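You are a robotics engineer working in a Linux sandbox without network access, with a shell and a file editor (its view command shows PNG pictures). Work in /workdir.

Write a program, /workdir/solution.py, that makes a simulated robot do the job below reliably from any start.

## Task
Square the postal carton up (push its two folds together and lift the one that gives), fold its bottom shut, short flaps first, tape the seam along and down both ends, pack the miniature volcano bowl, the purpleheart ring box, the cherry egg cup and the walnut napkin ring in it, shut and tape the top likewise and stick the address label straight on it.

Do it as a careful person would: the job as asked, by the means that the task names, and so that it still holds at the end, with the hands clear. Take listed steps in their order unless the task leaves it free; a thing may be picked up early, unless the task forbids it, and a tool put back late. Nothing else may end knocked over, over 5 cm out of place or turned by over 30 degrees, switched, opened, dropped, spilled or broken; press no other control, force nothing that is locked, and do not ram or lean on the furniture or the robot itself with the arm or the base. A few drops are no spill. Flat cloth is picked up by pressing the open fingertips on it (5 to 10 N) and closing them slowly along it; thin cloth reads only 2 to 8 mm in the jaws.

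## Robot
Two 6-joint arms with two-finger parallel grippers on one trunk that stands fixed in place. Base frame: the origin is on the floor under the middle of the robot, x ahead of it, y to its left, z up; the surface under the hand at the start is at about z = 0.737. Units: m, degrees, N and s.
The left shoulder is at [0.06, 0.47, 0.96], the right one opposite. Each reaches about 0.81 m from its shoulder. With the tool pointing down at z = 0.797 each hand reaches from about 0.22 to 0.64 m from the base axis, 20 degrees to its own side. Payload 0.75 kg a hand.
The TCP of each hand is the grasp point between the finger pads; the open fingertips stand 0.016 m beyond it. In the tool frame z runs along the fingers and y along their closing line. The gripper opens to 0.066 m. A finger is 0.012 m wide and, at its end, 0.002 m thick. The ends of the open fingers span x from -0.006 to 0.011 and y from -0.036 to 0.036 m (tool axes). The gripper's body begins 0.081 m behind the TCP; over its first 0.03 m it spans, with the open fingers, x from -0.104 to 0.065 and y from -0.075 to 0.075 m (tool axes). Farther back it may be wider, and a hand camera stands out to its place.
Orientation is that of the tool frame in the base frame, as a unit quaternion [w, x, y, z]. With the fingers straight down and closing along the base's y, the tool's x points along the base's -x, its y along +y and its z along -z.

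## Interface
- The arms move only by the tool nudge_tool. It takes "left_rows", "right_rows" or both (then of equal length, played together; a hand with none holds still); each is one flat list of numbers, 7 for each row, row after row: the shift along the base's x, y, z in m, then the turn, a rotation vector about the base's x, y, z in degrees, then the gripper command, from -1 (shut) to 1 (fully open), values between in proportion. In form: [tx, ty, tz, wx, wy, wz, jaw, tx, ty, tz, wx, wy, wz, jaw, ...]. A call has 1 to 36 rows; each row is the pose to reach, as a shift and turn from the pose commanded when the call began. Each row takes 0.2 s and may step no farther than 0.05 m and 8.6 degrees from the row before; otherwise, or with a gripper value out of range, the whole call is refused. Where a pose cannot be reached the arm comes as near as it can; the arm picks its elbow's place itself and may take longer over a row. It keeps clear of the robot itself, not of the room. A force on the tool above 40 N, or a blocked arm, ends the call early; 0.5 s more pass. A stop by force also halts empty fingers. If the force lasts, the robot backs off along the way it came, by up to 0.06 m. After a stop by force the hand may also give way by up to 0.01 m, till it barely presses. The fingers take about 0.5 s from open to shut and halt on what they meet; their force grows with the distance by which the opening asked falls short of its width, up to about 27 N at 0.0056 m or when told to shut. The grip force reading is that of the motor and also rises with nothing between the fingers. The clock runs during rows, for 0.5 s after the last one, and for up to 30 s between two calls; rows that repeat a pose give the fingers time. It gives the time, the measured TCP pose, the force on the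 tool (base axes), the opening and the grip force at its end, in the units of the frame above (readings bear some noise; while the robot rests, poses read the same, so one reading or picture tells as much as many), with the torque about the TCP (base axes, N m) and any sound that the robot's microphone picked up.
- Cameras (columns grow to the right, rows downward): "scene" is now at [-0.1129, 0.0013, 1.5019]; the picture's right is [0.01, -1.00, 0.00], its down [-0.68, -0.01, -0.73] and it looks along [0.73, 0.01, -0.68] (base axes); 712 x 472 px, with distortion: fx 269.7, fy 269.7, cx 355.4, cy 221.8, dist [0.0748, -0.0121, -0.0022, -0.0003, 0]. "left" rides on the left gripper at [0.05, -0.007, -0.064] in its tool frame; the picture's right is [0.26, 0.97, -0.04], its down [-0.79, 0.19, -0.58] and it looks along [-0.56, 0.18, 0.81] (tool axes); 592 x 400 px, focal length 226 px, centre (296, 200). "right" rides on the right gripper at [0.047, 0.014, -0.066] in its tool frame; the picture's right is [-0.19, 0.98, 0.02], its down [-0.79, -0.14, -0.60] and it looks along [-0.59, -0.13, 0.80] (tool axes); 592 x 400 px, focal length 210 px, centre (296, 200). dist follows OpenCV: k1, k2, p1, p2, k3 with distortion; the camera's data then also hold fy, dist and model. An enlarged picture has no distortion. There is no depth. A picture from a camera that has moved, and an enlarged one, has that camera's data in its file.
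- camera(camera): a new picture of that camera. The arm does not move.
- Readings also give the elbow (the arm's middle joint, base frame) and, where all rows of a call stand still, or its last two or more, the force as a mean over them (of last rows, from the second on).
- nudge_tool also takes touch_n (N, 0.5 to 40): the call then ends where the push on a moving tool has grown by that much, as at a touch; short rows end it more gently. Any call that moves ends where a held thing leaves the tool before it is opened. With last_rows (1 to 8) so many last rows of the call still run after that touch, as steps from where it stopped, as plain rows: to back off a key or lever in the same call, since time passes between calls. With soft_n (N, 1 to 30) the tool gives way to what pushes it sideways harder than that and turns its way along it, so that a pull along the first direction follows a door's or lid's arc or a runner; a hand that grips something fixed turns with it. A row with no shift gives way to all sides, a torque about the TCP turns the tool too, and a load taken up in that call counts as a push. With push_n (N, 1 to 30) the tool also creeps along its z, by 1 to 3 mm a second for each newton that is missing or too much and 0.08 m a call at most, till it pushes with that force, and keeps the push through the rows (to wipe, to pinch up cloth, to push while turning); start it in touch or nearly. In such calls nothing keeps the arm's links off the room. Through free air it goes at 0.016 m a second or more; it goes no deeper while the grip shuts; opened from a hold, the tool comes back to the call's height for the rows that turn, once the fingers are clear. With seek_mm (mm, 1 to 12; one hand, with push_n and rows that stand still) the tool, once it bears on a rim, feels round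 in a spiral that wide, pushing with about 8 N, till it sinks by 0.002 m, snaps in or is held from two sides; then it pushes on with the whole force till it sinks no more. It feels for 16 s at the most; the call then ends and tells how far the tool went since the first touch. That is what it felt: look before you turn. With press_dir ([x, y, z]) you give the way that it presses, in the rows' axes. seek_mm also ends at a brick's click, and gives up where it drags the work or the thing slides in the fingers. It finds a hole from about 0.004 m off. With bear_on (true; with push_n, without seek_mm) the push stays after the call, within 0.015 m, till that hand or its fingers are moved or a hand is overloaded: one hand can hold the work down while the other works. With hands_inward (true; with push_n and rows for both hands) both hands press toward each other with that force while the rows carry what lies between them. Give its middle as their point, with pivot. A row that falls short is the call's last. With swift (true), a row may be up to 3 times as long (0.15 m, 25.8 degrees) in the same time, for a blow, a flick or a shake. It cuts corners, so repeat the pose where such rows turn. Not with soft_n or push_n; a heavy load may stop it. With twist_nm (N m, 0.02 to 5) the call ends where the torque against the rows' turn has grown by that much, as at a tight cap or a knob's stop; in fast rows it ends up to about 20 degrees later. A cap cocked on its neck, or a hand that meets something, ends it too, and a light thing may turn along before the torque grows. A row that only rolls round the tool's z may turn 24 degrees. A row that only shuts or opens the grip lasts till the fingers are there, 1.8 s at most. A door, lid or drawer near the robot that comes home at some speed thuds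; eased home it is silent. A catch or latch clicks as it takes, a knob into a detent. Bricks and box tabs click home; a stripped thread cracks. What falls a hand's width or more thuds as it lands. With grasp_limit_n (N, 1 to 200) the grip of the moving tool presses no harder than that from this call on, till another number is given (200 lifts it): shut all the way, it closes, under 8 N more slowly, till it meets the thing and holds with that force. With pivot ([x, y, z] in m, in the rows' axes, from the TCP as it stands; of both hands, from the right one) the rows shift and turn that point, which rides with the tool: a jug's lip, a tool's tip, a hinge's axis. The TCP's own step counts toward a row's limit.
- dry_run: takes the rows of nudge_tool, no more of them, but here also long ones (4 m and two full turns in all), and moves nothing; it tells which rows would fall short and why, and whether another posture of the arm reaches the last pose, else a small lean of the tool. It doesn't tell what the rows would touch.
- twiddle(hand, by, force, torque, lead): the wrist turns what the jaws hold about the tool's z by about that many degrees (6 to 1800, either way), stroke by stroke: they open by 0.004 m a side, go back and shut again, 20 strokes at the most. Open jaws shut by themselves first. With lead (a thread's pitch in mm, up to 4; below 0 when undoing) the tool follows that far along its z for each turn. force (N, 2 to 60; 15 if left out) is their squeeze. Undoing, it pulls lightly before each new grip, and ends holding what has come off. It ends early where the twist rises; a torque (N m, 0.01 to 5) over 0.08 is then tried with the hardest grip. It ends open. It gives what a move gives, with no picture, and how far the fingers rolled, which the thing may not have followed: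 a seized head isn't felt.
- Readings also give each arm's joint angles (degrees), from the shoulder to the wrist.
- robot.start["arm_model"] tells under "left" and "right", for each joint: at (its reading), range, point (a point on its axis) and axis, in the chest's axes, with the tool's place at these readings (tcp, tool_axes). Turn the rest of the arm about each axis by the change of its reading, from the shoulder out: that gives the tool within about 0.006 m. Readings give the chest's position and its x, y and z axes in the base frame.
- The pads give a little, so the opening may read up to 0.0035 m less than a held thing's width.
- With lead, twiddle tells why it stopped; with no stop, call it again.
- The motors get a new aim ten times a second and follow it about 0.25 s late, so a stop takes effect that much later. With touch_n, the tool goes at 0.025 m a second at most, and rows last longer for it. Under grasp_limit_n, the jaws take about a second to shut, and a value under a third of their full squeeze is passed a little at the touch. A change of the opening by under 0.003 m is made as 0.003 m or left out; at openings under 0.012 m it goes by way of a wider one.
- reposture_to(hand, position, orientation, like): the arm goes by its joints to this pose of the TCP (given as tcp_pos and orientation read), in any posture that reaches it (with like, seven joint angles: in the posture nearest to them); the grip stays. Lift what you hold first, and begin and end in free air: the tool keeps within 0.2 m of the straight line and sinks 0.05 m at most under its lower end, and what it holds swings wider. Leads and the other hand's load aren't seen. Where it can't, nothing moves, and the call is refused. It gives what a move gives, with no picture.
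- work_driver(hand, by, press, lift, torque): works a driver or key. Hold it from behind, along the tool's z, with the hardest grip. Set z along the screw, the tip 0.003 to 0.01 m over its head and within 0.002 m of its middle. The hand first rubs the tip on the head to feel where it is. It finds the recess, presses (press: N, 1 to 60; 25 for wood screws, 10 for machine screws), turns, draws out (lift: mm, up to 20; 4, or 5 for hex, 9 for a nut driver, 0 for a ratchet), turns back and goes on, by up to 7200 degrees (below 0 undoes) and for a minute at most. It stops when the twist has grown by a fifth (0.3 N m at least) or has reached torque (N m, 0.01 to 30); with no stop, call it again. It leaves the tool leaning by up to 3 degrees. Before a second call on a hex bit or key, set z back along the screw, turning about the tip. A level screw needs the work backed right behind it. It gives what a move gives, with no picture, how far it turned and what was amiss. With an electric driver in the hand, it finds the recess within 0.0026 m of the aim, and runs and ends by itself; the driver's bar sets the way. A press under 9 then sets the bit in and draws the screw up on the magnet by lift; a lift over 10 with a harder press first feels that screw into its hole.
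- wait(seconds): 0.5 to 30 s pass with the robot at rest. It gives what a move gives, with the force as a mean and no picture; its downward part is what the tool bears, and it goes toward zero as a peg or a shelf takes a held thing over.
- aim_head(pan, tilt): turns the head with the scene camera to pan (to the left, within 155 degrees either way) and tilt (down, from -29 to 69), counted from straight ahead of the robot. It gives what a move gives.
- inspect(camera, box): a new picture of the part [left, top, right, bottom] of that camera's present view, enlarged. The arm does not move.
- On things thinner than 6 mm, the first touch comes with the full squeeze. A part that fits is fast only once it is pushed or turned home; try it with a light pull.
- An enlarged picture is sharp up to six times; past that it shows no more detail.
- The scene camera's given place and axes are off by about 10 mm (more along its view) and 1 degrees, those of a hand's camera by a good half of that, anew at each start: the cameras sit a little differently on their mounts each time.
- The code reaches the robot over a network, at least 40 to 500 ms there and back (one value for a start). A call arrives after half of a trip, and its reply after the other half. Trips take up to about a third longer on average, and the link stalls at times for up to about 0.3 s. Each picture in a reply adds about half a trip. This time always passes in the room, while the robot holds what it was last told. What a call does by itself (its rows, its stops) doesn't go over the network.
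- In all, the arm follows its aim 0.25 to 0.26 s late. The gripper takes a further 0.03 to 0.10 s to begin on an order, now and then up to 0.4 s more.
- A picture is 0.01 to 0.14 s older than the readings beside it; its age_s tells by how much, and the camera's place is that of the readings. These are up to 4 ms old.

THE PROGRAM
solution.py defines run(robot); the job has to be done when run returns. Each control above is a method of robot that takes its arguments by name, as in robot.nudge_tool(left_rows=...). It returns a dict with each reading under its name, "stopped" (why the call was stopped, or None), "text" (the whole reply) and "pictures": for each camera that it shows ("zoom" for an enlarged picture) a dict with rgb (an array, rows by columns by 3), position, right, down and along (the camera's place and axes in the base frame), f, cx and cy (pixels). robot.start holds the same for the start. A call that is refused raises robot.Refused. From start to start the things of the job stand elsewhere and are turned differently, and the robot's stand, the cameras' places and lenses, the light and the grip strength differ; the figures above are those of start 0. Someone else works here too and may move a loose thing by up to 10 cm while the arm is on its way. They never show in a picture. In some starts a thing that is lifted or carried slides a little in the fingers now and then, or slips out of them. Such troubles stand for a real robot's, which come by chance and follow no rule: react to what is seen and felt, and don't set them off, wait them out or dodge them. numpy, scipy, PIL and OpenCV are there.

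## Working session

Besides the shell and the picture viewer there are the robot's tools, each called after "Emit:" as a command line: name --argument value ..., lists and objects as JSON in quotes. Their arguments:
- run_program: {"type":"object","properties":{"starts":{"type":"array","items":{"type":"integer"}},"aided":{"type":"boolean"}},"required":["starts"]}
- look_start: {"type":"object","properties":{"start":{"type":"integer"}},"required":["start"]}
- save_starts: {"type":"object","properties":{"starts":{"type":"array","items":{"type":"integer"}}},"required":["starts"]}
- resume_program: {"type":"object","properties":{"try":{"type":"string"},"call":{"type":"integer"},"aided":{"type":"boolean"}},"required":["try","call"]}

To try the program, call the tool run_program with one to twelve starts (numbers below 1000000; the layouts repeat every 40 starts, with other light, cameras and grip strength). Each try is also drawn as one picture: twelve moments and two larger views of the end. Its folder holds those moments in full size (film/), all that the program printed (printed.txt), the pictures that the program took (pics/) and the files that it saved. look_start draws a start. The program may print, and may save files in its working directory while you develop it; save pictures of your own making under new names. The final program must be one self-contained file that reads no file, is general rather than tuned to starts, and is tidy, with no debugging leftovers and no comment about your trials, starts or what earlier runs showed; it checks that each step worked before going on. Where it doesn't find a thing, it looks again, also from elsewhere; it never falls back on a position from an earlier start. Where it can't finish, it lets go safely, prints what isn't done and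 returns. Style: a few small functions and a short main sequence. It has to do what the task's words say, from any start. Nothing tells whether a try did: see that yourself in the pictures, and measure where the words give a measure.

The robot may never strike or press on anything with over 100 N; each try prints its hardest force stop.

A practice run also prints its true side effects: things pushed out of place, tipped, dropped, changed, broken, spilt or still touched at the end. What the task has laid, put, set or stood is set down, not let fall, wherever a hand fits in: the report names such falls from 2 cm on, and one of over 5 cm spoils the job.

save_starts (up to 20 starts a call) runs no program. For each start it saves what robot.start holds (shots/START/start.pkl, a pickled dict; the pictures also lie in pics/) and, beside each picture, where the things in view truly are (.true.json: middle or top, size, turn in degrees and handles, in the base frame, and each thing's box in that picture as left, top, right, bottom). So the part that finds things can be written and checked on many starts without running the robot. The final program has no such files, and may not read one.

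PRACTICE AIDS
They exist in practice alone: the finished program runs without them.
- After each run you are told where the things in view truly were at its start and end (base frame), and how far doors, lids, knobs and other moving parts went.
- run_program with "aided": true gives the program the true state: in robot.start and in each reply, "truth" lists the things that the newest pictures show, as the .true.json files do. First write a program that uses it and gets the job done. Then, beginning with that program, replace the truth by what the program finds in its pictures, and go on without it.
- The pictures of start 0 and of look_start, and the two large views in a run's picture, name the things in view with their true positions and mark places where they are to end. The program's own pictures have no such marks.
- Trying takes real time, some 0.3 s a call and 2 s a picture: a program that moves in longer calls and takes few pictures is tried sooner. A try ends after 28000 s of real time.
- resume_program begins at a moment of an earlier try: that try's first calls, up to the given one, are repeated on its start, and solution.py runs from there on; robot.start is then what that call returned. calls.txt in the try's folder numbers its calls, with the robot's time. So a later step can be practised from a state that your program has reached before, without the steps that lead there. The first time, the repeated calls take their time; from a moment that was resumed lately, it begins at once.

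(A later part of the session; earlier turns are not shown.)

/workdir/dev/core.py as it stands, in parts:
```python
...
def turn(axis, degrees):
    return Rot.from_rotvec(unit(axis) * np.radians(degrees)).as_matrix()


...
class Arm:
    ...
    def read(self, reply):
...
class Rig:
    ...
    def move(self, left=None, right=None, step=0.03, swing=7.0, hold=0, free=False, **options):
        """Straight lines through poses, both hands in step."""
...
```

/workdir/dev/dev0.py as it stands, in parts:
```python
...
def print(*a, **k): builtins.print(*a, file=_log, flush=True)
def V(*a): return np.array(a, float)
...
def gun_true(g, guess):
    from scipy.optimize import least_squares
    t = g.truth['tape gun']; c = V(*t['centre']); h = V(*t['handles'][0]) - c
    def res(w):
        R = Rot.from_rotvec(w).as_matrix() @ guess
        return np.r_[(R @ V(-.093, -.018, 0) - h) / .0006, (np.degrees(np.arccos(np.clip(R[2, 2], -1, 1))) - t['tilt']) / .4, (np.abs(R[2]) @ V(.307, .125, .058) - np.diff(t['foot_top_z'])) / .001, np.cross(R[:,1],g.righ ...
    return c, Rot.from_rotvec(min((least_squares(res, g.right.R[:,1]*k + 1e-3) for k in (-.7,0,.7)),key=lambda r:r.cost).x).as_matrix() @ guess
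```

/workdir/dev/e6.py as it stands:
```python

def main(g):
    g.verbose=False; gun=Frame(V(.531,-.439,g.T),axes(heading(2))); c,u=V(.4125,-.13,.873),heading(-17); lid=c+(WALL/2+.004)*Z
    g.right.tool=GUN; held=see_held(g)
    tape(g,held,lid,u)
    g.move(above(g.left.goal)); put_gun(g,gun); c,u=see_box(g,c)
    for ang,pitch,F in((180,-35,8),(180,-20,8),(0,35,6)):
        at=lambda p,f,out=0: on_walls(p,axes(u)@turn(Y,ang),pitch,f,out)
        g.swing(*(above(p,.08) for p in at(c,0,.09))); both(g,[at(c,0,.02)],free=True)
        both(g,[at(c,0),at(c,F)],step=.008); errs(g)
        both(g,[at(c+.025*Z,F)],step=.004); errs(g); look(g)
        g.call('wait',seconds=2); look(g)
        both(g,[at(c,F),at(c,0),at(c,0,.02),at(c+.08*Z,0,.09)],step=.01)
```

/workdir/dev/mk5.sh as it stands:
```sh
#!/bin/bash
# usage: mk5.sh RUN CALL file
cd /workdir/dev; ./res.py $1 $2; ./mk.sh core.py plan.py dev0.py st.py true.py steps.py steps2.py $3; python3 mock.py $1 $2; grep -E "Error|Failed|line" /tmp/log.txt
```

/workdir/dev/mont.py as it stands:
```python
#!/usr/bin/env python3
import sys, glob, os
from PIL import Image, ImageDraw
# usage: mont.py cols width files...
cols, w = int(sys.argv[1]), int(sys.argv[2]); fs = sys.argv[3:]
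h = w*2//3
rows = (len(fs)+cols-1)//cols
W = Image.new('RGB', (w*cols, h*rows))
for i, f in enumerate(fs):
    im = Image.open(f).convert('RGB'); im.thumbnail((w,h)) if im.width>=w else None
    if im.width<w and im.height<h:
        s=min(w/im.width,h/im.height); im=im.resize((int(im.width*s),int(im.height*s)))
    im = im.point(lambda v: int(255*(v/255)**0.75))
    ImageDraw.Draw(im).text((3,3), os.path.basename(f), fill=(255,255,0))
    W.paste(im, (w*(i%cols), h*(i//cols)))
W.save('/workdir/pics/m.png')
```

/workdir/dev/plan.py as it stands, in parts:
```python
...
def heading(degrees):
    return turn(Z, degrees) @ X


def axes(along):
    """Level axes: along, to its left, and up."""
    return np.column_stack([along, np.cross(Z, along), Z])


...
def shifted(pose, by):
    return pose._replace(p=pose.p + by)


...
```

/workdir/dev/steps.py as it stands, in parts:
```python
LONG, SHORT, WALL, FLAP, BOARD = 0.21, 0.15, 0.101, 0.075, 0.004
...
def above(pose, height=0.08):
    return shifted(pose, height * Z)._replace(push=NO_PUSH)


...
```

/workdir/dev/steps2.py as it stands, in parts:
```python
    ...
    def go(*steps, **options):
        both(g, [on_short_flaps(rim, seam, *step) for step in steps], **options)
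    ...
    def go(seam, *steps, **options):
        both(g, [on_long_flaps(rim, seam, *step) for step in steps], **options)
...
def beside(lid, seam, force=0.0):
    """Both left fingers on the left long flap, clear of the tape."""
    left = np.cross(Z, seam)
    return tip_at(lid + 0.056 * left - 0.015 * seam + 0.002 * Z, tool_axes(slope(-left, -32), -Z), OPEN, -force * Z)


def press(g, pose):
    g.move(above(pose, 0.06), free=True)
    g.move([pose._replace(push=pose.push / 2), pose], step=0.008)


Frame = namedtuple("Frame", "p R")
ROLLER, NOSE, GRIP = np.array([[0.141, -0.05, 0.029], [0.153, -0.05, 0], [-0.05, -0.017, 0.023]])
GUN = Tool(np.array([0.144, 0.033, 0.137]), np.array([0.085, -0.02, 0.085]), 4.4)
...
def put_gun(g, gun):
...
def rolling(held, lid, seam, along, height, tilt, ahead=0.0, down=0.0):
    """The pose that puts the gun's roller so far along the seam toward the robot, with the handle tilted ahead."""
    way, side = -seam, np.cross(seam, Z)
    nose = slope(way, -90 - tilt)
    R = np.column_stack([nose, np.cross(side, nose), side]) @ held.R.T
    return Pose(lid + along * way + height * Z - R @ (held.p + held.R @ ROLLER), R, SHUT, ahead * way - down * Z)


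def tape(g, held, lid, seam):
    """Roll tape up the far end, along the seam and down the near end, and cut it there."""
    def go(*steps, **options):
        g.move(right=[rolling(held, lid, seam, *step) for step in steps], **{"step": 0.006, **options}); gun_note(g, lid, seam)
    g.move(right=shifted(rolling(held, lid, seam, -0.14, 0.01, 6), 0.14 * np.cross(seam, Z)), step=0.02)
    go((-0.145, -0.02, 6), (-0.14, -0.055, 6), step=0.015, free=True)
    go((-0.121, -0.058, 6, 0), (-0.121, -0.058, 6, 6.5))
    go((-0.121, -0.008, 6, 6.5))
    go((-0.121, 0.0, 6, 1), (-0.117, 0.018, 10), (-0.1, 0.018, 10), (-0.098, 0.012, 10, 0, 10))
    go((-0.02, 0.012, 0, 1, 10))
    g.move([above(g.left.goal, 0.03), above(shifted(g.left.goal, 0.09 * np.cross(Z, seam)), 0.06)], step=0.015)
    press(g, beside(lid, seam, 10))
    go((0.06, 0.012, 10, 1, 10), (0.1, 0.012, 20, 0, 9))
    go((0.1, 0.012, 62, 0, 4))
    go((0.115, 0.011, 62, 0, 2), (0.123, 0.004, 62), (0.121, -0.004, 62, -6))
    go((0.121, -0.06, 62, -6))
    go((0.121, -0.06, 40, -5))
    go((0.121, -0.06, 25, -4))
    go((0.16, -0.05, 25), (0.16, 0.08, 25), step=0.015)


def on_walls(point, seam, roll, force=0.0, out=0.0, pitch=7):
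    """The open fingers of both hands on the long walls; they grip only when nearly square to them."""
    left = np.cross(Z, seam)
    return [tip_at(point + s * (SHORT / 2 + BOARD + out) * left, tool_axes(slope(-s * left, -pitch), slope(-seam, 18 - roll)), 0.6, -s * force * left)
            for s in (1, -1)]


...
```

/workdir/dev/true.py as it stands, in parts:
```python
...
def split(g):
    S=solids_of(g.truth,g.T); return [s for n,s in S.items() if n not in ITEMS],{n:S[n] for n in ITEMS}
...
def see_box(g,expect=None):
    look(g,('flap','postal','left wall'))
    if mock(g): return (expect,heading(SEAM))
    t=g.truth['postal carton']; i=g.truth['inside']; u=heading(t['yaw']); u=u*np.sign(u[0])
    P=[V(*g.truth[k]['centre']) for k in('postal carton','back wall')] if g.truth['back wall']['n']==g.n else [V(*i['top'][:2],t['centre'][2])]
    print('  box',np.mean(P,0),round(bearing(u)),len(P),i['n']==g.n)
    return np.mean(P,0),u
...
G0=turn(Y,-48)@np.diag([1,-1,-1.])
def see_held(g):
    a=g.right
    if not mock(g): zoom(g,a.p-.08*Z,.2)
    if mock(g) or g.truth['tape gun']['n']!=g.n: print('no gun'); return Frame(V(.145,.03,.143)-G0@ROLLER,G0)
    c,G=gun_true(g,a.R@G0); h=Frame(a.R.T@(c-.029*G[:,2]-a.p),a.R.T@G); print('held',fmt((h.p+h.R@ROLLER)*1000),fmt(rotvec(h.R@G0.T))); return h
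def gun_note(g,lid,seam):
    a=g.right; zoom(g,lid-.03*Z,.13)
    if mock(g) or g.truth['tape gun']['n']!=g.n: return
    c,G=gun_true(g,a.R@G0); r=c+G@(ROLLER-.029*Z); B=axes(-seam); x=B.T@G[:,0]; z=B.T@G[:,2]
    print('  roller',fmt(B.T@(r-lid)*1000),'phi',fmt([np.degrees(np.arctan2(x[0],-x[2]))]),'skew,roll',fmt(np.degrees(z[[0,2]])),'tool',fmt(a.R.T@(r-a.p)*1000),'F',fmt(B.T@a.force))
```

```bash
cd /workdir; ls runs | tail -15; ls runs/068*/ runs/068*/film; cat dev/all.sh dev/mock.py dev/res.py dev/mk.sh dev/tools.py dev/cl.py; cat /tmp/h.py; nproc; free -g
```

```text
056_start7
057_start4
057_start7
059_start23
059_start4
060_start14
060_start23
061_start23
062_start23
063_start23
064_start23
065_start23
066_start23
067_start23
068_start23
runs/068_start23/:
calls.pkl
calls.txt
film
film.png
log.txt
pics
printed.txt
solution.py
start.pkl
states.pkl

runs/068_start23/film:
00_256s.png
01_256s.png
02_269s.png
03_269s.png
04_269s.png
05_283s.png
06_283s.png
07_301s.png
08_301s.png
09_301s.png
10_303s.png
11_303s.png
#!/bin/bash
# usage: all.sh [width] [count per start] [grep for log] [tail] [cols]
cd /workdir; r=$(ls runs | sort -V | tail -1 | cut -d_ -f1); fs=""
[ "$r" == "$(cat /tmp/lastrun 2>/dev/null)" -a -z "$AGAIN" ] && quiet=1; echo $r > /tmp/lastrun
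for d in $(ls -d runs/${r}_* | sort -V); do echo "== $d"; [ -z "$quiet" ] && { grep -E "${3:-.}" $d/log.txt | grep -vE "missing \[\]|Traceback|File|\^\^\^" | sed -E -e 's/array|np.float64|postal carton|; the commanded pose.*//g' -e 's/([0-9]\.[0-9]{4})[0-9]+/\1/g' -e "s/['\[]//g" -e 's/  +/ /g' | tr '\n' '@' | sed -e 's/\]@ T / T/g' | tr '@' '\n' | cut -c1-200; tail -4 $d/printed.txt | cut -c1-200; }; fs="$fs $(ls $d/pics/*zoom.png | sort -V | tail -${4:-${2:-4}} | head -${2:-4})"; done
dev/mont.py ${5:-${2:-4}} ${1:-300} $fs
import sys,os,pickle,json,glob,numpy as np
os.chdir('/tmp'); S={}; exec(open('/workdir/solution.py').read(),S)
s=sys.argv[1]
class Refused(Exception): pass
class Mock:
    Refused=Refused
    def __init__(m):
        if len(sys.argv)>2:
            f=open(f'/workdir/runs/{s}/calls.pkl','rb'); tr={}; last={}
            last=pickle.load(open(f'/workdir/runs/{s}/start.pkl','rb'))
            for i in range(int(sys.argv[2])-pickle.load(open(f'/workdir/runs/{s}/states.pkl','rb'))[0]):
                try: r=pickle.load(f)[2]
                except EOFError: break
                last.update(r); t=r.get('truth') or []
                for x in (t['things'] if isinstance(t,dict) else t): tr[x['name']]=x
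            m.start=dict(last,pictures=pickle.load(open('/workdir/shots/0/start.pkl','rb'))['pictures'],truth=list(tr.values()))
        else:
            m.start=pickle.load(open(f'/workdir/shots/{s}/start.pkl','rb'))
            m.start['truth']=[t for f in glob.glob(f'/workdir/shots/{s}/pics/*.true.json') for t in json.load(open(f))['things']]
            if os.path.exists(f'/workdir/runs/007_start{s}/data.pkl'): m.start['truth']+=list(pickle.load(open(f'/workdir/runs/007_start{s}/data.pkl','rb'))['truth'].values())
            for f in glob.glob(f'/workdir/runs/*_start{s}/truth.pkl'): m.start['truth']+=list(pickle.load(open(f,'rb')).values())
        m.r=dict(m.start,text='',stopped=None); m.r['pictures']=dict(m.r['pictures'],zoom=m.r['pictures']['scene'])
    def nudge_tool(m,**k):
        L=sys._getframe(3).f_locals
        for a,P in L['rows'].items():
            q=a.q
            for x,_ in P[:L['count']]:
                q2=S['joints'](a.side,x.p,x.R,q); q=q if q2 is None else q2
            m.r.update({a.side+'_tcp_pos':x.p,a.side+'_orientation':np.roll(S['Rot'].from_matrix(x.R).as_quat(),1),a.side+'_joint angles':q,a.side+'_finger_gap':max(.004,(x.jaw+1)*.033)})
        return dict(m.r)
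    def __getattr__(m,n): return lambda **k: dict(m.r)
S['run'](Mock()); os.system("grep '!!' log.txt | cut -c1-150 | head -20; echo mock done")
#!/usr/bin/env python3
import sys,pickle,glob
d=glob.glob(f'/workdir/runs/{sys.argv[1]}*')[0]; f=open(d+'/states.pkl','rb'); S={}
while True:
    try: n,b=pickle.load(f); S[n]=b
    except EOFError: break
n=int(sys.argv[2]) if len(sys.argv)>2 else max(S)
open('/workdir/dev/st.py','w').write(f'\nSTATE={S[n]!r}\n'); print(d,n)
#!/bin/bash
cd /workdir/dev; cat "$@" > ../solution.py; python3 -m py_compile ../solution.py
import sys, json, glob, numpy as np, cv2
sys.path.insert(0,'/workdir/dev')
from PIL import Image
X,Y,Z=np.eye(3)
def project(cam, P):
    d = np.asarray(P, float) - cam['position']
    x, y, z = d @ cam['right'], d @ cam['down'], d @ cam['along']
    x, y = x / z, y / z
    if 'dist' in cam:
        k1, k2, p1, p2, k3 = cam['dist']; r2 = x * x + y * y; s = 1 + k1 * r2 + k2 * r2 * r2 + k3 * r2 ** 3
        x, y = x * s + 2 * p1 * x * y + p2 * (r2 + 2 * x * x), y * s + p1 * (r2 + 2 * y * y) + 2 * p2 * x * y
    return np.stack([cam['cx'] + cam['f'] * x, cam['cy'] + cam.get('fy', cam['f']) * y], -1)
def load(f):
    c={k:(np.array(v) if isinstance(v,list) else v) for k,v in json.load(open(f.replace('.png','.json'))).items()}
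    c['rgb']=np.array(Image.open(f).convert('RGB')); return c
def rect(cam,o,a,b,ra,rb,res,grid=0.02,gamma=0.7):
    A,B=np.meshgrid(np.arange(ra[0],ra[1],res),np.arange(rb[0],rb[1],res))
    uv=project(cam,o+A[...,None]*a+B[...,None]*b).astype(np.float32)
    im=cv2.remap(cam['rgb'],uv[...,0],uv[...,1],cv2.INTER_LINEAR)
    im=(255*(im/255.)**gamma).astype(np.uint8)
    if grid:
        ov=im.copy()
        for k in range(int(np.ceil(ra[0]/grid)),int(ra[1]/grid)+1):
            x=int(round((k*grid-ra[0])/res)); cv2.line(ov,(x,0),(x,im.shape[0]),(0,255,255),1); cv2.putText(im,str(round(k*grid*1000)),(x+1,10),0,0.35,(255,255,0))
        for k in range(int(np.ceil(rb[0]/grid)),int(rb[1]/grid)+1):
            y=int(round((k*grid-rb[0])/res)); cv2.line(ov,(0,y),(im.shape[1],y),(0,255,255),1); cv2.putText(im,str(round(k*grid*1000)),(0,y-1),0,0.35,(255,255,0))
        im=cv2.addWeighted(im,0.75,ov,0.25,0)
    return im
def save(im,f='/workdir/pics/m.png'): Image.fromarray(im).save(f)
#!/usr/bin/env python3
import sys,pickle,numpy as np
d='/workdir/runs/'+sys.argv[1]; n=pickle.load(open(d+'/states.pkl','rb'))[0]; f=open(d+'/calls.pkl','rb')
F=lambda v,k=1:' '.join('%.0f'%(x*k) for x in v)
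while True:
    try: name,k,r=pickle.load(f)
    except EOFError: break
    n+=1
    if int(sys.argv[2])<=n<=int(sys.argv[3]) and name!='inspect':
        print(n,name[:5],r.get('clock'),*[f"{s[0]}: {F(r[s+'_tcp_pos'],1000)} F {F(r[s+'_contact_force'])} M {F(r[s+'_moment'],100)} g {r[s+'_finger_gap']*1000:.1f} {r[s+'_grip_force']}" for s in('left','right') if s[0] in (sys.argv[4:] or 'lr')])
exec(''.join(open(f'/workdir/dev/{f}.py').read() for f in('core','plan','steps','steps2')))
np.set_printoptions(precision=3,suppress=True,linewidth=200)
def Q(side,P):
    q=joints(side,P.p,P.R); return 'X' if q is None else ' '.join('%d'%a for a in q[[0,1,3,4,5,6]])
2
               total        used        free      shared  buff/cache   available
Mem:               3           0           3           0           0           3
Swap:              0           0           0
```

View /workdir/start0/pics/000_scene.png

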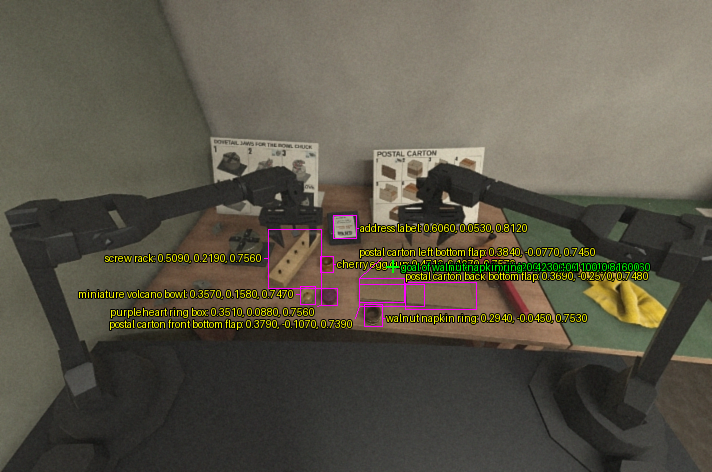

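```bash
cd /workdir; for r in 064 065 066; do echo == $r; grep -vE "STATE" runs/${r}_start23/log.txt | cut -c1-170 | grep -E "roller|!|held" | head -40; done; tail -12 runs/066_start23/printed.txt | cut -c1-300; ls runs/065_start23/pics runs/066_start23/pics | head -80
```

```text
== 064
  ! 57 ['stopped in row 10 (left hand): the held thing left the tool; the commanded pose is now the measured one']
held 144 36 134 -5 -0 -3
  !! limit 89 right -99 sing 75 18 35 0 46 35 75 -60
  ! 89 ['right hand out of reach, approached as far as the arm can: row 11 (row 11: the arm is stretched; short by 0.007 m and 1.0 degrees)']
== 065
held 144 35 135 -4 -1 -3
  roller -146 -1 -50 phi -8 skew,roll 2 0 tool 140 27 131 F -9 -8 -1
  roller -120 -9 -1 phi -9 skew,roll -1 0 tool 139 26 131 F 2 6 -7
  roller -19 -1 10 phi -1 skew,roll 3 1 tool 137 29 134 F -6 -5 0
  ! 97 ['heard: rip']
  ! 100 ['heard: snap, rip']
  ! 101 ['heard: rip']
  roller 107 11 9 phi -62 skew,roll 1 4 tool 151 38 124 F -1 -3 2
  roller 124 32 -71 phi -58 skew,roll 9 4 tool 159 45 112 F 2 -0 -1
  roller 127 23 -61 phi -36 skew,roll 7 5 tool 156 48 113 F 1 0 -8
  ! 107 ['heard: snap']
  roller 134 11 -50 phi -22 skew,roll 5 4 tool 151 46 116 F 4 0 -4
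  roller 183 16 85 phi -21 skew,roll 4 4 tool 150 48 115 F -1 6 -8
  ! 133 ['stopped in row 9 (right hand): the force on the tool passed its limit at 41 N (the readings are from after the stop); the commanded pose is now the measured one
== 066
held 144 35 135 -4 -1 -3
  roller -149 -1 -49 phi -8 skew,roll 1 0 tool 140 26 131 F -8 -7 -2
  ! 95 ['heard: rip']
  roller -120 -6 -55 phi -8 skew,roll 5 0 tool 141 12 134 F -9 -3 -4
  ! 97 ['heard: rip']
  roller -115 -10 0 phi -7 skew,roll 5 -1 tool 139 14 135 F 3 5 -7
  roller -112 9 6 phi -14 skew,roll 1 2 tool 142 16 133 F -3 -3 -0
  ! 101 ['heard: rip']
  roller -42 2 11 phi -7 skew,roll 1 1 tool 139 14 134 F -5 -4 5
  ! 106 ['heard: rip, rip, rip, rip']
  roller 93 7 10 phi -23 skew,roll 2 2 tool 142 22 131 F -1 -5 0
  ! 108 ['heard: rip']
  roller 101 14 10 phi -64 skew,roll 3 3 tool 153 26 127 F -1 1 -0
  roller 100 21 11 phi -66 skew,roll 4 5 tool 152 40 125 F 1 0 -1
  roller 80 19 10 phi -80 skew,roll 5 7 tool 159 10 122 F 1 -2 10
  roller 63 28 12 phi -59 skew,roll 1 13 tool 165 1 111 F 0 0 5
  roller 53 25 11 phi -44 skew,roll -3 12 tool 165 -2 108 F 2 3 9
  ! 118 ['heard: snap']
  roller 183 33 85 phi -21 skew,roll 6 8 tool 163 52 102 F -0 7 -8
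runs/065_start23/pics:
094_zoom.json
094_zoom.png
095_scene.json
095_scene.png
096_zoom.json
096_zoom.png
101_zoom.json
101_zoom.png
113_zoom.json
113_zoom.png
117_zoom.json
117_zoom.png
119_zoom.json
119_zoom.png
122_zoom.json
122_zoom.png
129_zoom.json
129_zoom.png
131_zoom.json
131_zoom.png
134_zoom.json
134_zoom.png
136_zoom.json
136_zoom.png
138_zoom.json
138_zoom.png
146_zoom.json
146_zoom.png
152_zoom.json
152_zoom.png
153_zoom.json
153_zoom.png
158_zoom.json
158_zoom.png
161_zoom.json
161_zoom.png
163_zoom.json
163_zoom.png

runs/066_start23/pics:
115_zoom.json
115_zoom.png
116_scene.json
116_scene.png
117_zoom.json
117_zoom.png
120_zoom.json
120_zoom.png
122_zoom.json
122_zoom.png
125_zoom.json
125_zoom.png
127_zoom.json
127_zoom.png
129_zoom.json
129_zoom.png
135_zoom.json
135_zoom.png
138_zoom.json
138_zoom.png
140_zoom.json
140_zoom.png
142_zoom.json
142_zoom.png
144_zoom.json
144_zoom.png
146_zoom.json
146_zoom.png
149_zoom.json
149_zoom.png
157_zoom.json
157_zoom.png
163_zoom.json
163_zoom.png
169_zoom.json
169_zoom.png
172_zoom.json
172_zoom.png
178_zoom.json
```

```bash
cd /workdir; dev/mont.py 3 560 runs/066_start23/pics/{117,120,122,127,138,140}_zoom.png; cat runs/066_start23/printed.txt | cut -c1-400
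```

```text
(no output)
```

View /workdir/pics/m.png

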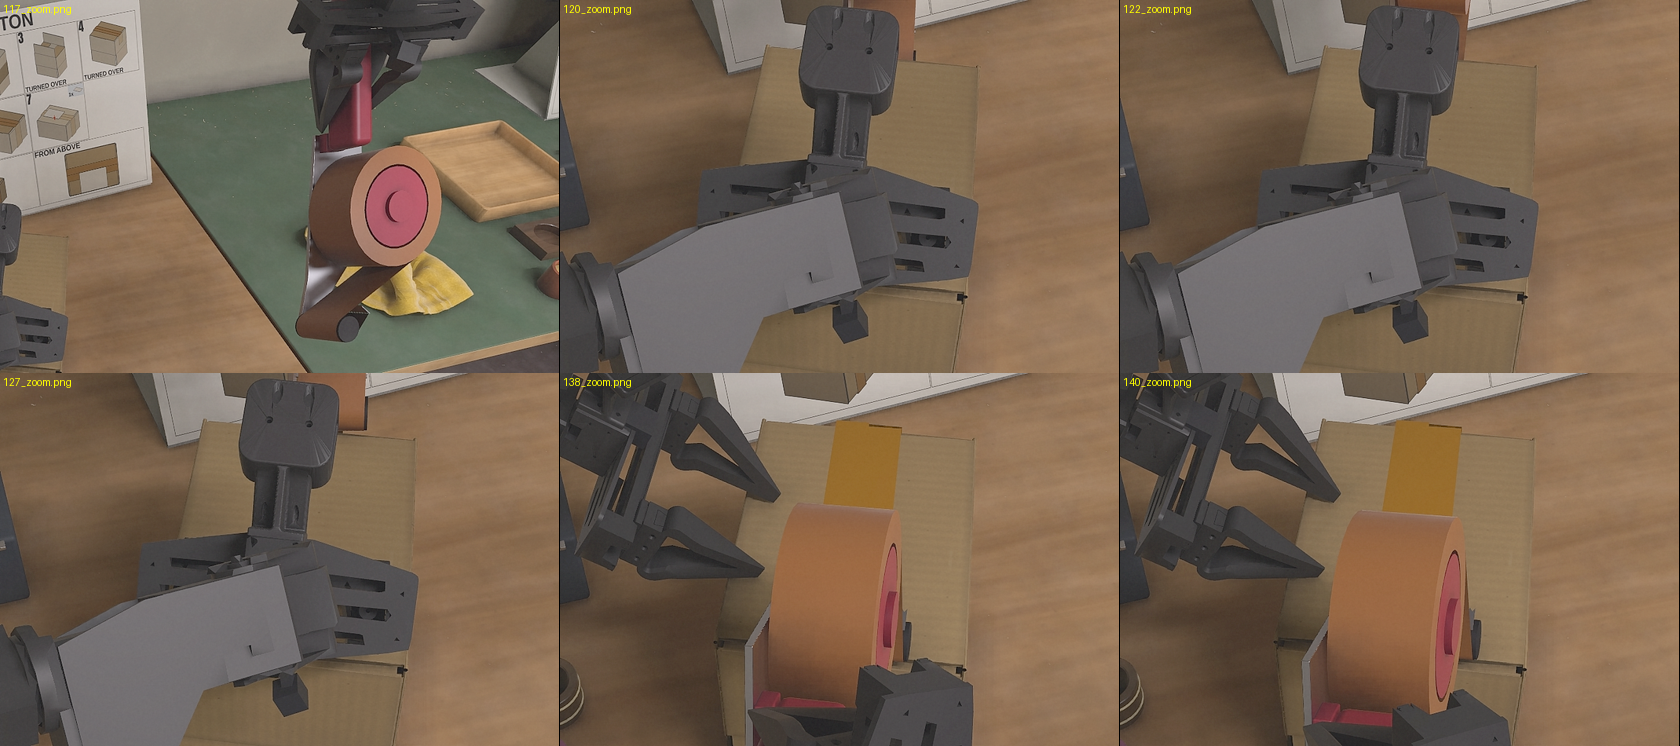

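```bash
cd /workdir/dev; python3 - <<'E'
s=open('steps2.py').read()
a=s.index("    go((-0.145, -0.02, 6), (-0.14, -0.055, 6)"); b=s.index("def on_walls")
s=s[:a]+'''    go((-0.145, -0.02, 6), (-0.14, -0.062, 6), step=0.015, free=True)
    go((-0.121, -0.065, 6, 0), (-0.121, -0.065, 6, 6.5))
    go((-0.121, -0.008, 6, 6.5, -1))
    go((-0.121, 0.0, 6, 1), (-0.119, 0.022, 10), (-0.09, 0.022, 10))
    go((-0.09, 0.012, 10, 0, 10))
    go((-0.02, 0.012, 0, 3.5, 10))
    g.move([above(g.left.goal, 0.03), above(shifted(g.left.goal, 0.09 * np.cross(Z, seam)), 0.06)], step=0.015)
    press(g, beside(lid, seam, 10))
    go((0.06, 0.012, 35, 3.5, 10), (0.1, 0.012, 35, 3.5, 9))
    go((0.1, 0.022, 35), (0.11, 0.022, 62))
    go((0.135, 0.02, 62), (0.135, -0.004, 62))
    go((0.121, -0.004, 62), (0.121, -0.004, 62, -6))
    go((0.121, -0.03, 62, -6, 1.5))
    go((0.121, -0.062, 62, -6, 1.5))
    go((0.121, -0.062, 40, -5))
    go((0.121, -0.062, 25, -4))
    go((0.16, -0.05, 25), (0.16, 0.08, 25), step=0.015)


'''+s[b:]
open('steps2.py','w').write(s)
open('e6.py','w').write('''
def main(g):
    g.verbose=False; gun=Frame(V(.531,-.439,g.T),axes(heading(2))); c,u=V(.4125,-.13,.873),heading(-17); lid=c+(WALL/2+.004)*Z
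    g.right.tool=GUN; held=see_held(g)
    tape(g,held,lid,u)
    g.move(above(g.left.goal)); put_gun(g,gun); c,u=see_box(g,c)
''')
E
./mk5.sh 065_start23 89 e6.py; grep -n "" /workdir/runs/065_start23/calls.txt | sed -n '86,92p' | cut -c1-120
```

```text
/workdir/runs/065_start23 89
mock done
86:86 171.3 s nudge_tool
87:87 175.5 s nudge_tool
88:88 177.1 s nudge_tool
89:89 177.2 s inspect
90:90 180.2 s nudge_tool
91:91 183.4 s nudge_tool
92:92 183.5 s inspect
```

Emit:
resume_program --try "065_start23" --call 89 --aided true

```text
start 23: the program ran to its end; ended at 262 s after 49 calls; force stops 0; side effects: none; picture: runs/069_start23/film.png
truly, at the start (base frame, m): postal carton middle [0.464, -0.086, 0.748], turned -92.0 degrees; miniature volcano bowl middle [0.308, 0.203, 0.757], turned 6.0 degrees; postal carton inside top [0.42, -0.085, 0.825], turned -92.0 degrees; purpleheart ring box middle [0.367, 0.11, 0.767], turned -79.0 degrees; cherry egg cup middle [0.395, 0.184, 0.767], turned 90.0 degrees; walnut napkin ring middle [0.436, 0.104, 0.762], turned -62.0 degrees; address label middle [0.56, 0.132, 0.821], turned -82.0 degrees; jaw screw middle [0.415, 0.323, 0.78], turned 167.0 degrees; jaw screw middle [0.37, 0.333, 0.78], turned 167.0 degrees; red hex key middle [0.557, 0.29, 0.803], turned -103.0 degrees; jaw screw middle [0.459, 0.313, 0.78], turned 167.0 degrees; postal carton front bottom flap middle [0.376, -0.083, 0.748], turned to 0.0 degrees (shut 90.0, open 0.0); postal carton left bottom flap middle [0.381, -0.053, 0.754], turned to 0.0 degrees (shut 90.0, open 0.0); postal carton back bottom flap middle [0.37, -0.233, 0.757], turned to 0.0 degrees (shut 90.0, open 0.0); jaw screw middle [0.504, 0.302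, 0.78], turned 167.0 degrees; screw rack middle [0.459, 0.313, 0.765], turned -103.0 degrees
truly, at the end (base frame, m): postal carton middle [0.438, -0.056, 0.873], turned 165.0 degrees; miniature volcano bowl middle [0.308, 0.203, 0.757], turned 6.0 degrees; postal carton inside top [0.418, -0.13, 0.917], turned 165.0 degrees; purpleheart ring box middle [0.367, 0.11, 0.767], turned -79.0 degrees; cherry egg cup middle [0.395, 0.184, 0.767], turned 90.0 degrees; walnut napkin ring middle [0.436, 0.104, 0.762], turned -62.0 degrees; address label middle [0.56, 0.132, 0.821], turned -82.0 degrees; postal carton front bottom flap middle [0.428, -0.093, 0.923], turned to 90.3 degrees (shut 90.0, open 0.0); postal carton right bottom flap middle [0.349, -0.113, 0.919], turned to 90.7 degrees (shut 90.0, open 0.0); postal carton back bottom flap middle [0.404, -0.167, 0.923], turned to 90.3 degrees (shut 90.0, open 0.0); postal carton left bottom flap middle [0.483, -0.146, 0.919], turned to 90.3 degrees (shut 90.0, open 0.0); postal carton right wall middle [0.313, -0.102, 0.873], turned to 88.3 degrees (shut 90.0, open 0.0); postal carton left wall middle [0.519, -0.157, 0.873], turned to 88.3 degrees (shut 90.0, open 0.0); postal carton back wall middle [0.394, -0.203, 0.873], turned to 91.7 degrees (shut 90.0, open 0.0); postal carton front top flap middle [0.438, -0.056, 0.784], turned to 0.3 degrees (shut 90.0, open 0.0); postal carton right top flap middle [0.313, -0.102, 0.788], turned to 0.0 degrees (shut 90.0, open 0.0)
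truly, parts that move: postal carton front bottom flap turns from 90 (shut) to 0 (open) degrees: 0 at the start, 0 to 90.3 on the way, 90.3 at the end; postal carton left bottom flap turns from 90 (shut) to 0 (open) degrees: 0 at the start, 0 to 90.4 on the way, 90.3 at the end; postal carton back bottom flap turns from 90 (shut) to 0 (open) degrees: 0 at the start, 0 to 90.3 on the way, 90.3 at the end; postal carton right bottom flap turns from 90 (shut) to 0 (open) degrees: 90.7 at the start, 90.7 to 90.7 on the way, 90.7 at the end; postal carton right wall turns from 90 (shut) to 0 (open) degrees: 88.2 at the start, 88.2 to 88.3 on the way, 88.3 at the end; postal carton back wall turns from 90 (shut) to 0 (open) degrees: 91.8 at the start, 91.7 to 91.8 on the way, 91.7 at the end; postal carton right top flap turns from 90 (shut) to 0 (open) degrees: 0 at the start, 0 to 0 on the way, 0 at the end; postal carton back top flap turns from 90 (shut) to 0 (open) degrees: 0.8 at the start, 0.4 to 0.8 on the way, 0.4 at the end
```

```bash
cd /workdir; dev/all.sh 450 8 . 10 4
```

```text
== runs/069_start23
held 144 35 135 -4 -1 -3
 roller -149 -0 -57 phi -8 skew,roll 1 0 tool 140 26 131 F -8 -6 -2
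 roller -119 -7 -63 phi -8 skew,roll 5 -0 tool 140 12 134 F -12 -6 -2
 ! 97 heard: rip, rip]
 roller -114 -12 2 phi -8 skew,roll 5 -1 tool 140 13 135 F 2 5 -4
 roller -108 4 30 phi -15 skew,roll 1 1 tool 143 18 131 F -7 -6 1
 roller -102 8 11 phi -14 skew,roll 1 2 tool 143 18 131 F -3 -2 1
 ! 103 heard: rip]
 roller -12 -3 10 phi -1 skew,roll 4 2 tool 140 22 133 F -5 -5 5
 ! 108 heard: rip, rip, rip, rip, rip]
 roller 142 1 -7 phi -28 skew,roll 5 -0 tool 146 39 128 F -1 1 -3
 roller 112 13 25 phi -63 skew,roll 3 3 tool 152 39 125 F 1 -1 -2
 roller 137 16 -1 phi -64 skew,roll 3 3 tool 153 38 123 F 0 -1 -1
 roller 116 17 4 phi -65 skew,roll 3 5 tool 152 44 123 F 7 -4 -3
 roller 118 22 3 phi -69 skew,roll 7 4 tool 163 35 110 F 10 -2 9
 ! 119 heard: snap]
 roller 131 89 -55 phi -61 skew,roll 22 13 tool 185 48 62 F 1 -1 -2
 roller 125 81 -38 phi -41 skew,roll 15 19 tool 182 49 64 F 1 0 -7
 roller 131 72 -38 phi -24 skew,roll 9 20 tool 178 49 68 F 3 0 -7
 roller 187 60 96 phi -21 skew,roll 7 17 tool 175 48 76 F -1 5 -8
 1 -0 -4 F -1 0 -3, -2 -1 -1 F 1 -0 -0 T133 tape gun 0.523, -0.435, 0.777] yaw 7.0 tilt 3
 T 138 bbf:90 fbf:90 ftf:0 lbf:90 ltf:-0 lw:88 0.438, -0.056, 0.873] yaw 165.0 tilt 90 rbf:91 rtf:0
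 box 0.416 -0.1295 0.873 ] -15 2 True
```

View /workdir/pics/m.png

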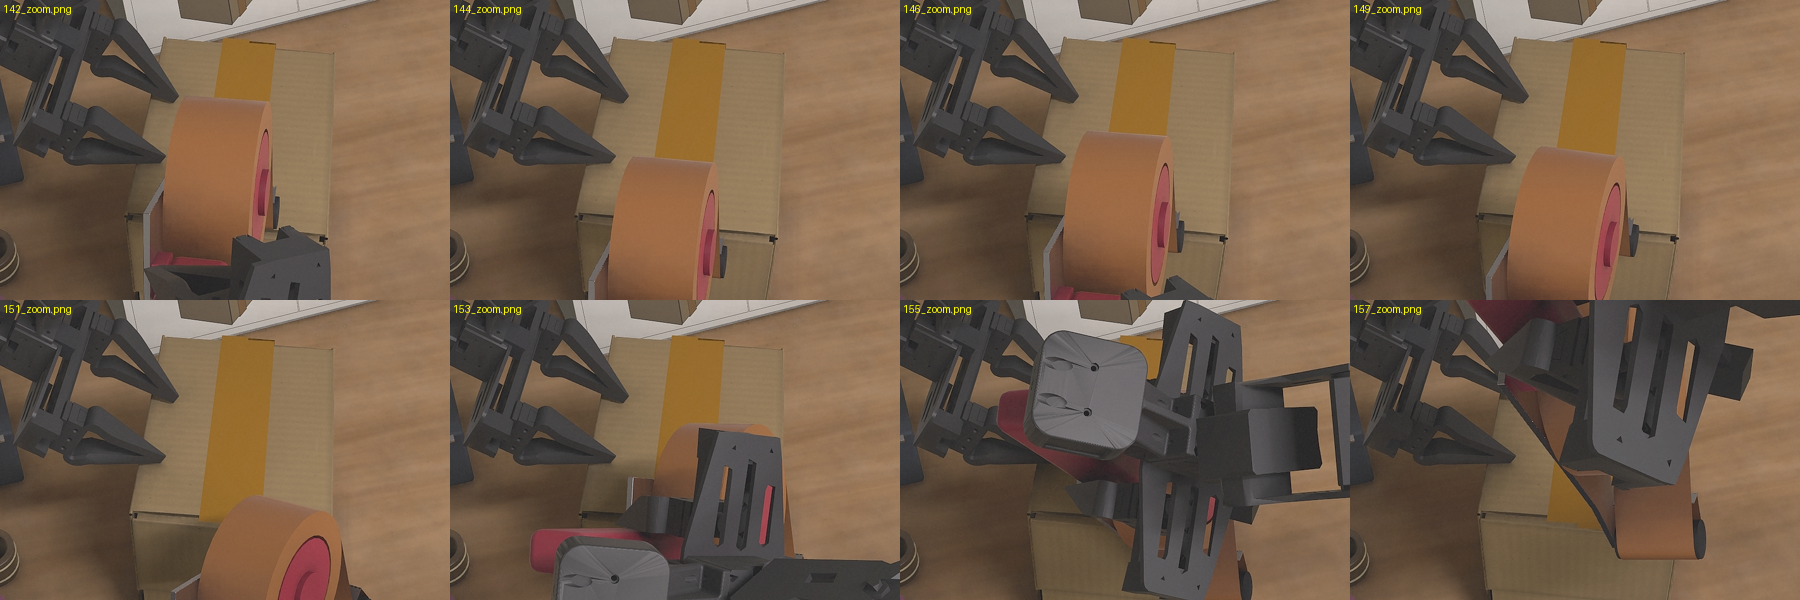

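```bash
cd /workdir; dev/cl.py 069_start23 106 126 r
```

```text
106 nudge 201.4 r: 456 -122 1129 F 6 4 3 M 12 7 -3 g 22.1 31.8
107 nudge 203.9 r: 456 -122 1129 F 5 2 4 M 8 7 -5 g 22.1 31.4
108 nudge 211.8 r: 258 -68 1117 F 2 -3 3 M -23 -55 6 g 22.1 31.8
109 nudge 213.3 r: 225 -55 1108 F 0 -1 -3 M 16 28 11 g 21.6 30.4
111 nudge 218.3 r: 159 -37 1072 F -0 1 -2 M 10 43 6 g 21.6 30.2
113 nudge 221.0 r: 135 -29 1046 F 0 1 -1 M 12 28 -14 g 21.6 30.8
115 nudge 222.9 r: 152 -34 1047 F -5 6 -3 M 30 68 -1 g 21.6 30.6
117 nudge 224.6 r: 147 -28 1033 F -9 5 9 M -32 -51 -17 g 21.6 30.7
119 nudge 226.5 r: 166 -40 985 F -1 1 -2 M 25 18 -13 g 21.6 30.3
121 nudge 229.8 r: 215 -55 1041 F -1 -0 -7 M 32 14 -5 g 21.6 29.9
123 nudge 232.3 r: 254 -66 1062 F -3 1 -7 M 13 51 -29 g 21.6 30.3
125 nudge 235.4 r: 210 -52 1203 F -0 -5 -8 M 30 9 -3 g 21.6 29.6
```

```bash
cd /workdir/dev; python3 - <<'E'
s=open('steps2.py').read()
a=s.index("    go((0.06, 0.012, 35, 3.5, 10)"); b=s.index("def on_walls")
s=s[:a]+'''    go((0.06, 0.012, 5, 3.5, 10))
    lag = 0.06 + 0.013 - (g.right.p + g.right.R @ (held.p + held.R @ ROLLER) - lid) @ -seam; print('lag', lag)
    go((0.103 + lag, 0.012, 8, 3.2, 9))
    go((0.103, 0.022, 15), (0.11, 0.022, 62))
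    go((0.135, 0.02, 62), (0.135, -0.014, 62))
    go((0.121, -0.014, 62), (0.121, -0.014, 62, -6))
    go((0.121, -0.03, 62, -6, 1.5))
    go((0.121, -0.062, 62, -6, 1.5))
    go((0.121, -0.062, 40, -5))
    go((0.121, -0.062, 25, -4))
    go((0.16, -0.05, 25), (0.16, 0.08, 25), step=0.015)


'''+s[b:]
s=s.replace("side]) @ held.R.T","side]) @ turn(Y, 5) @ held.R.T")
open('steps2.py','w').write(s)
E
./mk5.sh 065_start23 89 e6.py
```

```text
/workdir/runs/065_start23 89
mock done
```

Emit:
resume_program --try "065_start23" --call 89 --aided true

```text
start 23: the program ran to its end; ended at 262 s after 50 calls; force stops 0; side effects: none; picture: runs/070_start23/film.png
truly, at the start (base frame, m): postal carton middle [0.464, -0.086, 0.748], turned -92.0 degrees; miniature volcano bowl middle [0.308, 0.203, 0.757], turned 6.0 degrees; postal carton inside top [0.42, -0.085, 0.825], turned -92.0 degrees; purpleheart ring box middle [0.367, 0.11, 0.767], turned -79.0 degrees; cherry egg cup middle [0.395, 0.184, 0.767], turned 90.0 degrees; walnut napkin ring middle [0.436, 0.104, 0.762], turned -62.0 degrees; address label middle [0.56, 0.132, 0.821], turned -82.0 degrees; jaw screw middle [0.415, 0.323, 0.78], turned 167.0 degrees; jaw screw middle [0.37, 0.333, 0.78], turned 167.0 degrees; red hex key middle [0.557, 0.29, 0.803], turned -103.0 degrees; jaw screw middle [0.459, 0.313, 0.78], turned 167.0 degrees; postal carton front bottom flap middle [0.376, -0.083, 0.748], turned to 0.0 degrees (shut 90.0, open 0.0); postal carton left bottom flap middle [0.381, -0.053, 0.754], turned to 0.0 degrees (shut 90.0, open 0.0); postal carton back bottom flap middle [0.37, -0.233, 0.757], turned to 0.0 degrees (shut 90.0, open 0.0); jaw screw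 middle [0.504, 0.302, 0.78], turned 167.0 degrees; screw rack middle [0.459, 0.313, 0.765], turned -103.0 degrees
truly, at the end (base frame, m): postal carton middle [0.434, -0.054, 0.873], turned 165.0 degrees; miniature volcano bowl middle [0.308, 0.203, 0.757], turned 6.0 degrees; postal carton inside top [0.414, -0.128, 0.917], turned 165.0 degrees; purpleheart ring box middle [0.367, 0.11, 0.767], turned -79.0 degrees; cherry egg cup middle [0.395, 0.184, 0.767], turned 90.0 degrees; walnut napkin ring middle [0.436, 0.104, 0.762], turned -62.0 degrees; address label middle [0.56, 0.132, 0.821], turned -82.0 degrees; postal carton front bottom flap middle [0.424, -0.09, 0.931], turned to 78.7 degrees (shut 90.0, open 0.0); postal carton right bottom flap middle [0.351, -0.109, 0.919], turned to 90.6 degrees (shut 90.0, open 0.0); postal carton back bottom flap middle [0.41, -0.168, 0.931], turned to 78.8 degrees (shut 90.0, open 0.0); postal carton left bottom flap middle [0.483, -0.148, 0.919], turned to 90.3 degrees (shut 90.0, open 0.0); postal carton right wall middle [0.314, -0.101, 0.873], turned to 92.4 degrees (shut 90.0, open 0.0); postal carton left wall middle [0.52, -0.157, 0.873], turned to 92.4 degrees (shut 90.0, open 0.0); postal carton back wall middle [0.4, -0.204, 0.873], turned to 87.6 degrees (shut 90.0, open 0.0); postal carton front top flap middle [0.434, -0.054, 0.784], turned to 0.8 degrees (shut 90.0, open 0.0); postal carton right top flap middle [0.314, -0.101, 0.788], turned to 0.0 degrees (shut 90.0, open 0.0)
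truly, parts that move: postal carton front bottom flap turns from 90 (shut) to 0 (open) degrees: 0 at the start, 0 to 90.3 on the way, 78.7 at the end; postal carton left bottom flap turns from 90 (shut) to 0 (open) degrees: 0 at the start, 0 to 90.5 on the way, 90.3 at the end; postal carton back bottom flap turns from 90 (shut) to 0 (open) degrees: 0 at the start, 0 to 90.4 on the way, 78.8 at the end; postal carton right bottom flap turns from 90 (shut) to 0 (open) degrees: 90.7 at the start, 90.6 to 90.7 on the way, 90.6 at the end; postal carton right wall turns from 90 (shut) to 0 (open) degrees: 88.2 at the start, 88.2 to 92.4 on the way, 92.4 at the end; postal carton back wall turns from 90 (shut) to 0 (open) degrees: 91.8 at the start, 87.6 to 91.8 on the way, 87.6 at the end; postal carton right top flap turns from 90 (shut) to 0 (open) degrees: 0 at the start, 0 to 0 on the way, 0 at the end; postal carton back top flap turns from 90 (shut) to 0 (open) degrees: 0.8 at the start, 0.3 to 0.8 on the way, 0.8 at the end
```

```bash
cd /workdir; dev/all.sh 450 8 . 10 4
```

```text
== runs/070_start23
held 144 35 135 -4 -1 -3
 roller -151 3 -53 phi -9 skew,roll 1 -4 tool 141 25 129 F -7 -5 -2
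 roller -119 -5 -64 phi -7 skew,roll 5 -5 tool 140 12 134 F -8 -2 -4
 ! 97 heard: rip]
 roller -117 -11 -4 phi -7 skew,roll 5 -6 tool 139 11 135 F -2 1 -8
 roller -105 1 28 phi -14 skew,roll 1 -5 tool 140 20 133 F -7 -6 0
 roller -103 8 9 phi -14 skew,roll 0 -3 tool 143 18 131 F -2 -0 2
 ! 103 heard: snap, rip]
 roller -18 8 11 phi -2 skew,roll 5 -0 tool 147 16 125 F -5 -4 5
 ! 108 heard: snap]
 roller 67 11 10 phi -6 skew,roll 3 -0 tool 148 19 124 F -4 -2 4
lag -0.0081
 roller 102 13 10 phi -9 skew,roll 2 0 tool 148 20 123 F -3 -4 4
 roller 109 16 23 phi -64 skew,roll -2 1 tool 152 36 126 F -1 -1 -2
 roller 133 18 -14 phi -64 skew,roll -1 2 tool 154 37 124 F 1 0 -2
 roller 122 25 -23 phi -61 skew,roll 0 3 tool 155 58 118 F 7 -4 -4
 roller 123 26 -45 phi -60 skew,roll 1 2 tool 154 58 119 F 4 0 0
 roller 122 27 -77 phi -59 skew,roll 1 2 tool 154 58 118 F 6 0 -1
 roller 124 17 -63 phi -39 skew,roll -1 1 tool 149 58 121 F 5 -1 -6
 roller 133 6 -54 phi -23 skew,roll -1 -2 tool 145 56 124 F 6 -0 -3
 roller 183 8 78 phi -20 skew,roll 1 -2 tool 146 57 122 F 0 6 -8
 1 -1 -2 F 6 -6 -1, -4 -2 -2 F 2 -0 1 T134 tape gun 0.522, -0.437, 0.776] yaw 6.0 tilt 2
 T 139 bbf:79 fbf:79 ftf:1 lbf:90 ltf:-0 lw:92 0.434, -0.054, 0.873] yaw 165.0 tilt 90 rbf:91 rtf:0
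 box 0.417 -0.129 0.873] -15 2 True
```

View /workdir/pics/m.png

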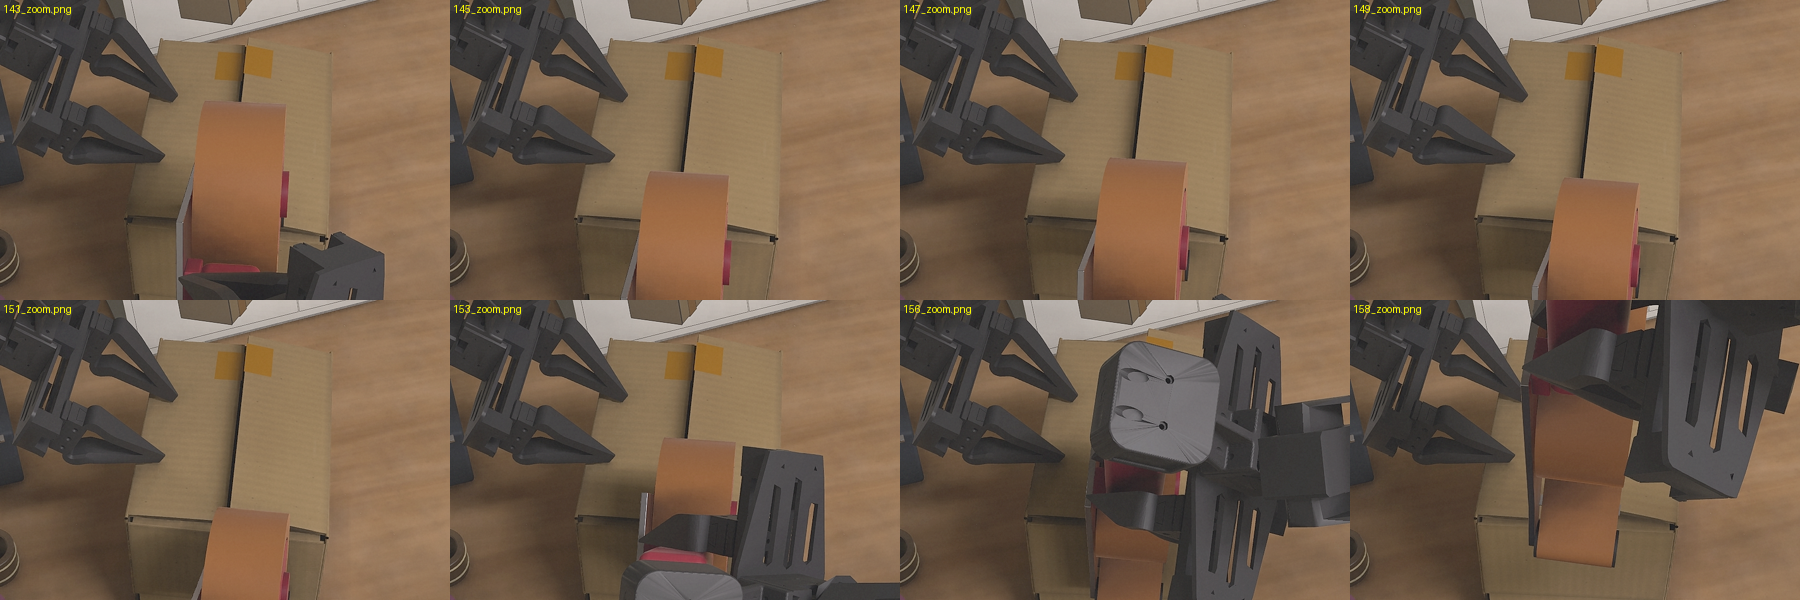

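```bash
cd /workdir/dev; python3 - <<'E'
s=open('true.py').read()
s=s.replace("""    c,G=gun_true(g,a.R@G0); r=c+G@(ROLLER-.029*Z); B=axes(-seam)""","""    t=g.truth['postal carton']; seam=heading(t['yaw']); seam=seam*np.sign(seam[0]); F=[g.truth[k] for k in g.truth if k.endswith('flap') and k.split()[0] in('front','back') and g.truth[k]['centre'][2]>lid[2]-.02]
    lid=V(*np.mean([f['centre'][:2] for f in F],0),lid[2])
    if min(f['n'] for f in F)!=g.n: print('  (old box)')
    c,G=gun_true(g,a.R@G0); r=c+G@(ROLLER-.029*Z); B=axes(-seam)""")
s=s.rstrip()+"\n    return B.T@(r-lid)\n"
s=s.replace("g.truth['tape gun']['n']!=g.n: return\n","g.truth['tape gun']['n']!=g.n: return np.zeros(3)\n")
open('true.py','w').write(s)
s=open('steps2.py').read()
s=s.replace("@ turn(Y, 5) @","@ turn(Y, max(0, tilt - 10) / 12) @")
open('steps2.py','w').write(s)
open('e8.py','w').write('''
def main(g):
    g.verbose=False; c,seam=V(.4125,-.13,.873),heading(-17); lid=c+(WALL/2+.004)*Z; side=np.cross(seam,Z)
    g.right.tool=GUN; held=see_held(g)
    def go(lat,*steps):
        g.move(right=[rolling(held,lid+lat*side,seam,*s) for s in steps],step=.006)
    g.move(right=shifted(rolling(held, lid, seam, -0.1, 0.05, 6), 0.14 * side), step=0.02)
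    g.move(right=rolling(held, lid, seam, -0.1, 0.03, 6), step=0.02,free=True)
    for lat in (.021,.016,.012,.008):
        print('lat',lat)
        go(lat,(-.09,.022,8)); go(lat,(-.09,.012,8,0,10),(-.085,.012,8,3.5,10)); gun_note(g,lid,seam)
        for s in (-.06,-.04,-.02):
            go(lat,(s,.012,5,3.5,10)); gun_note(g,lid,seam)
        go(lat,(-.02,.022,8))
''')
E
./mk5.sh 065_start23 89 e8.py
```

```text
/workdir/runs/065_start23 89
mock done
```

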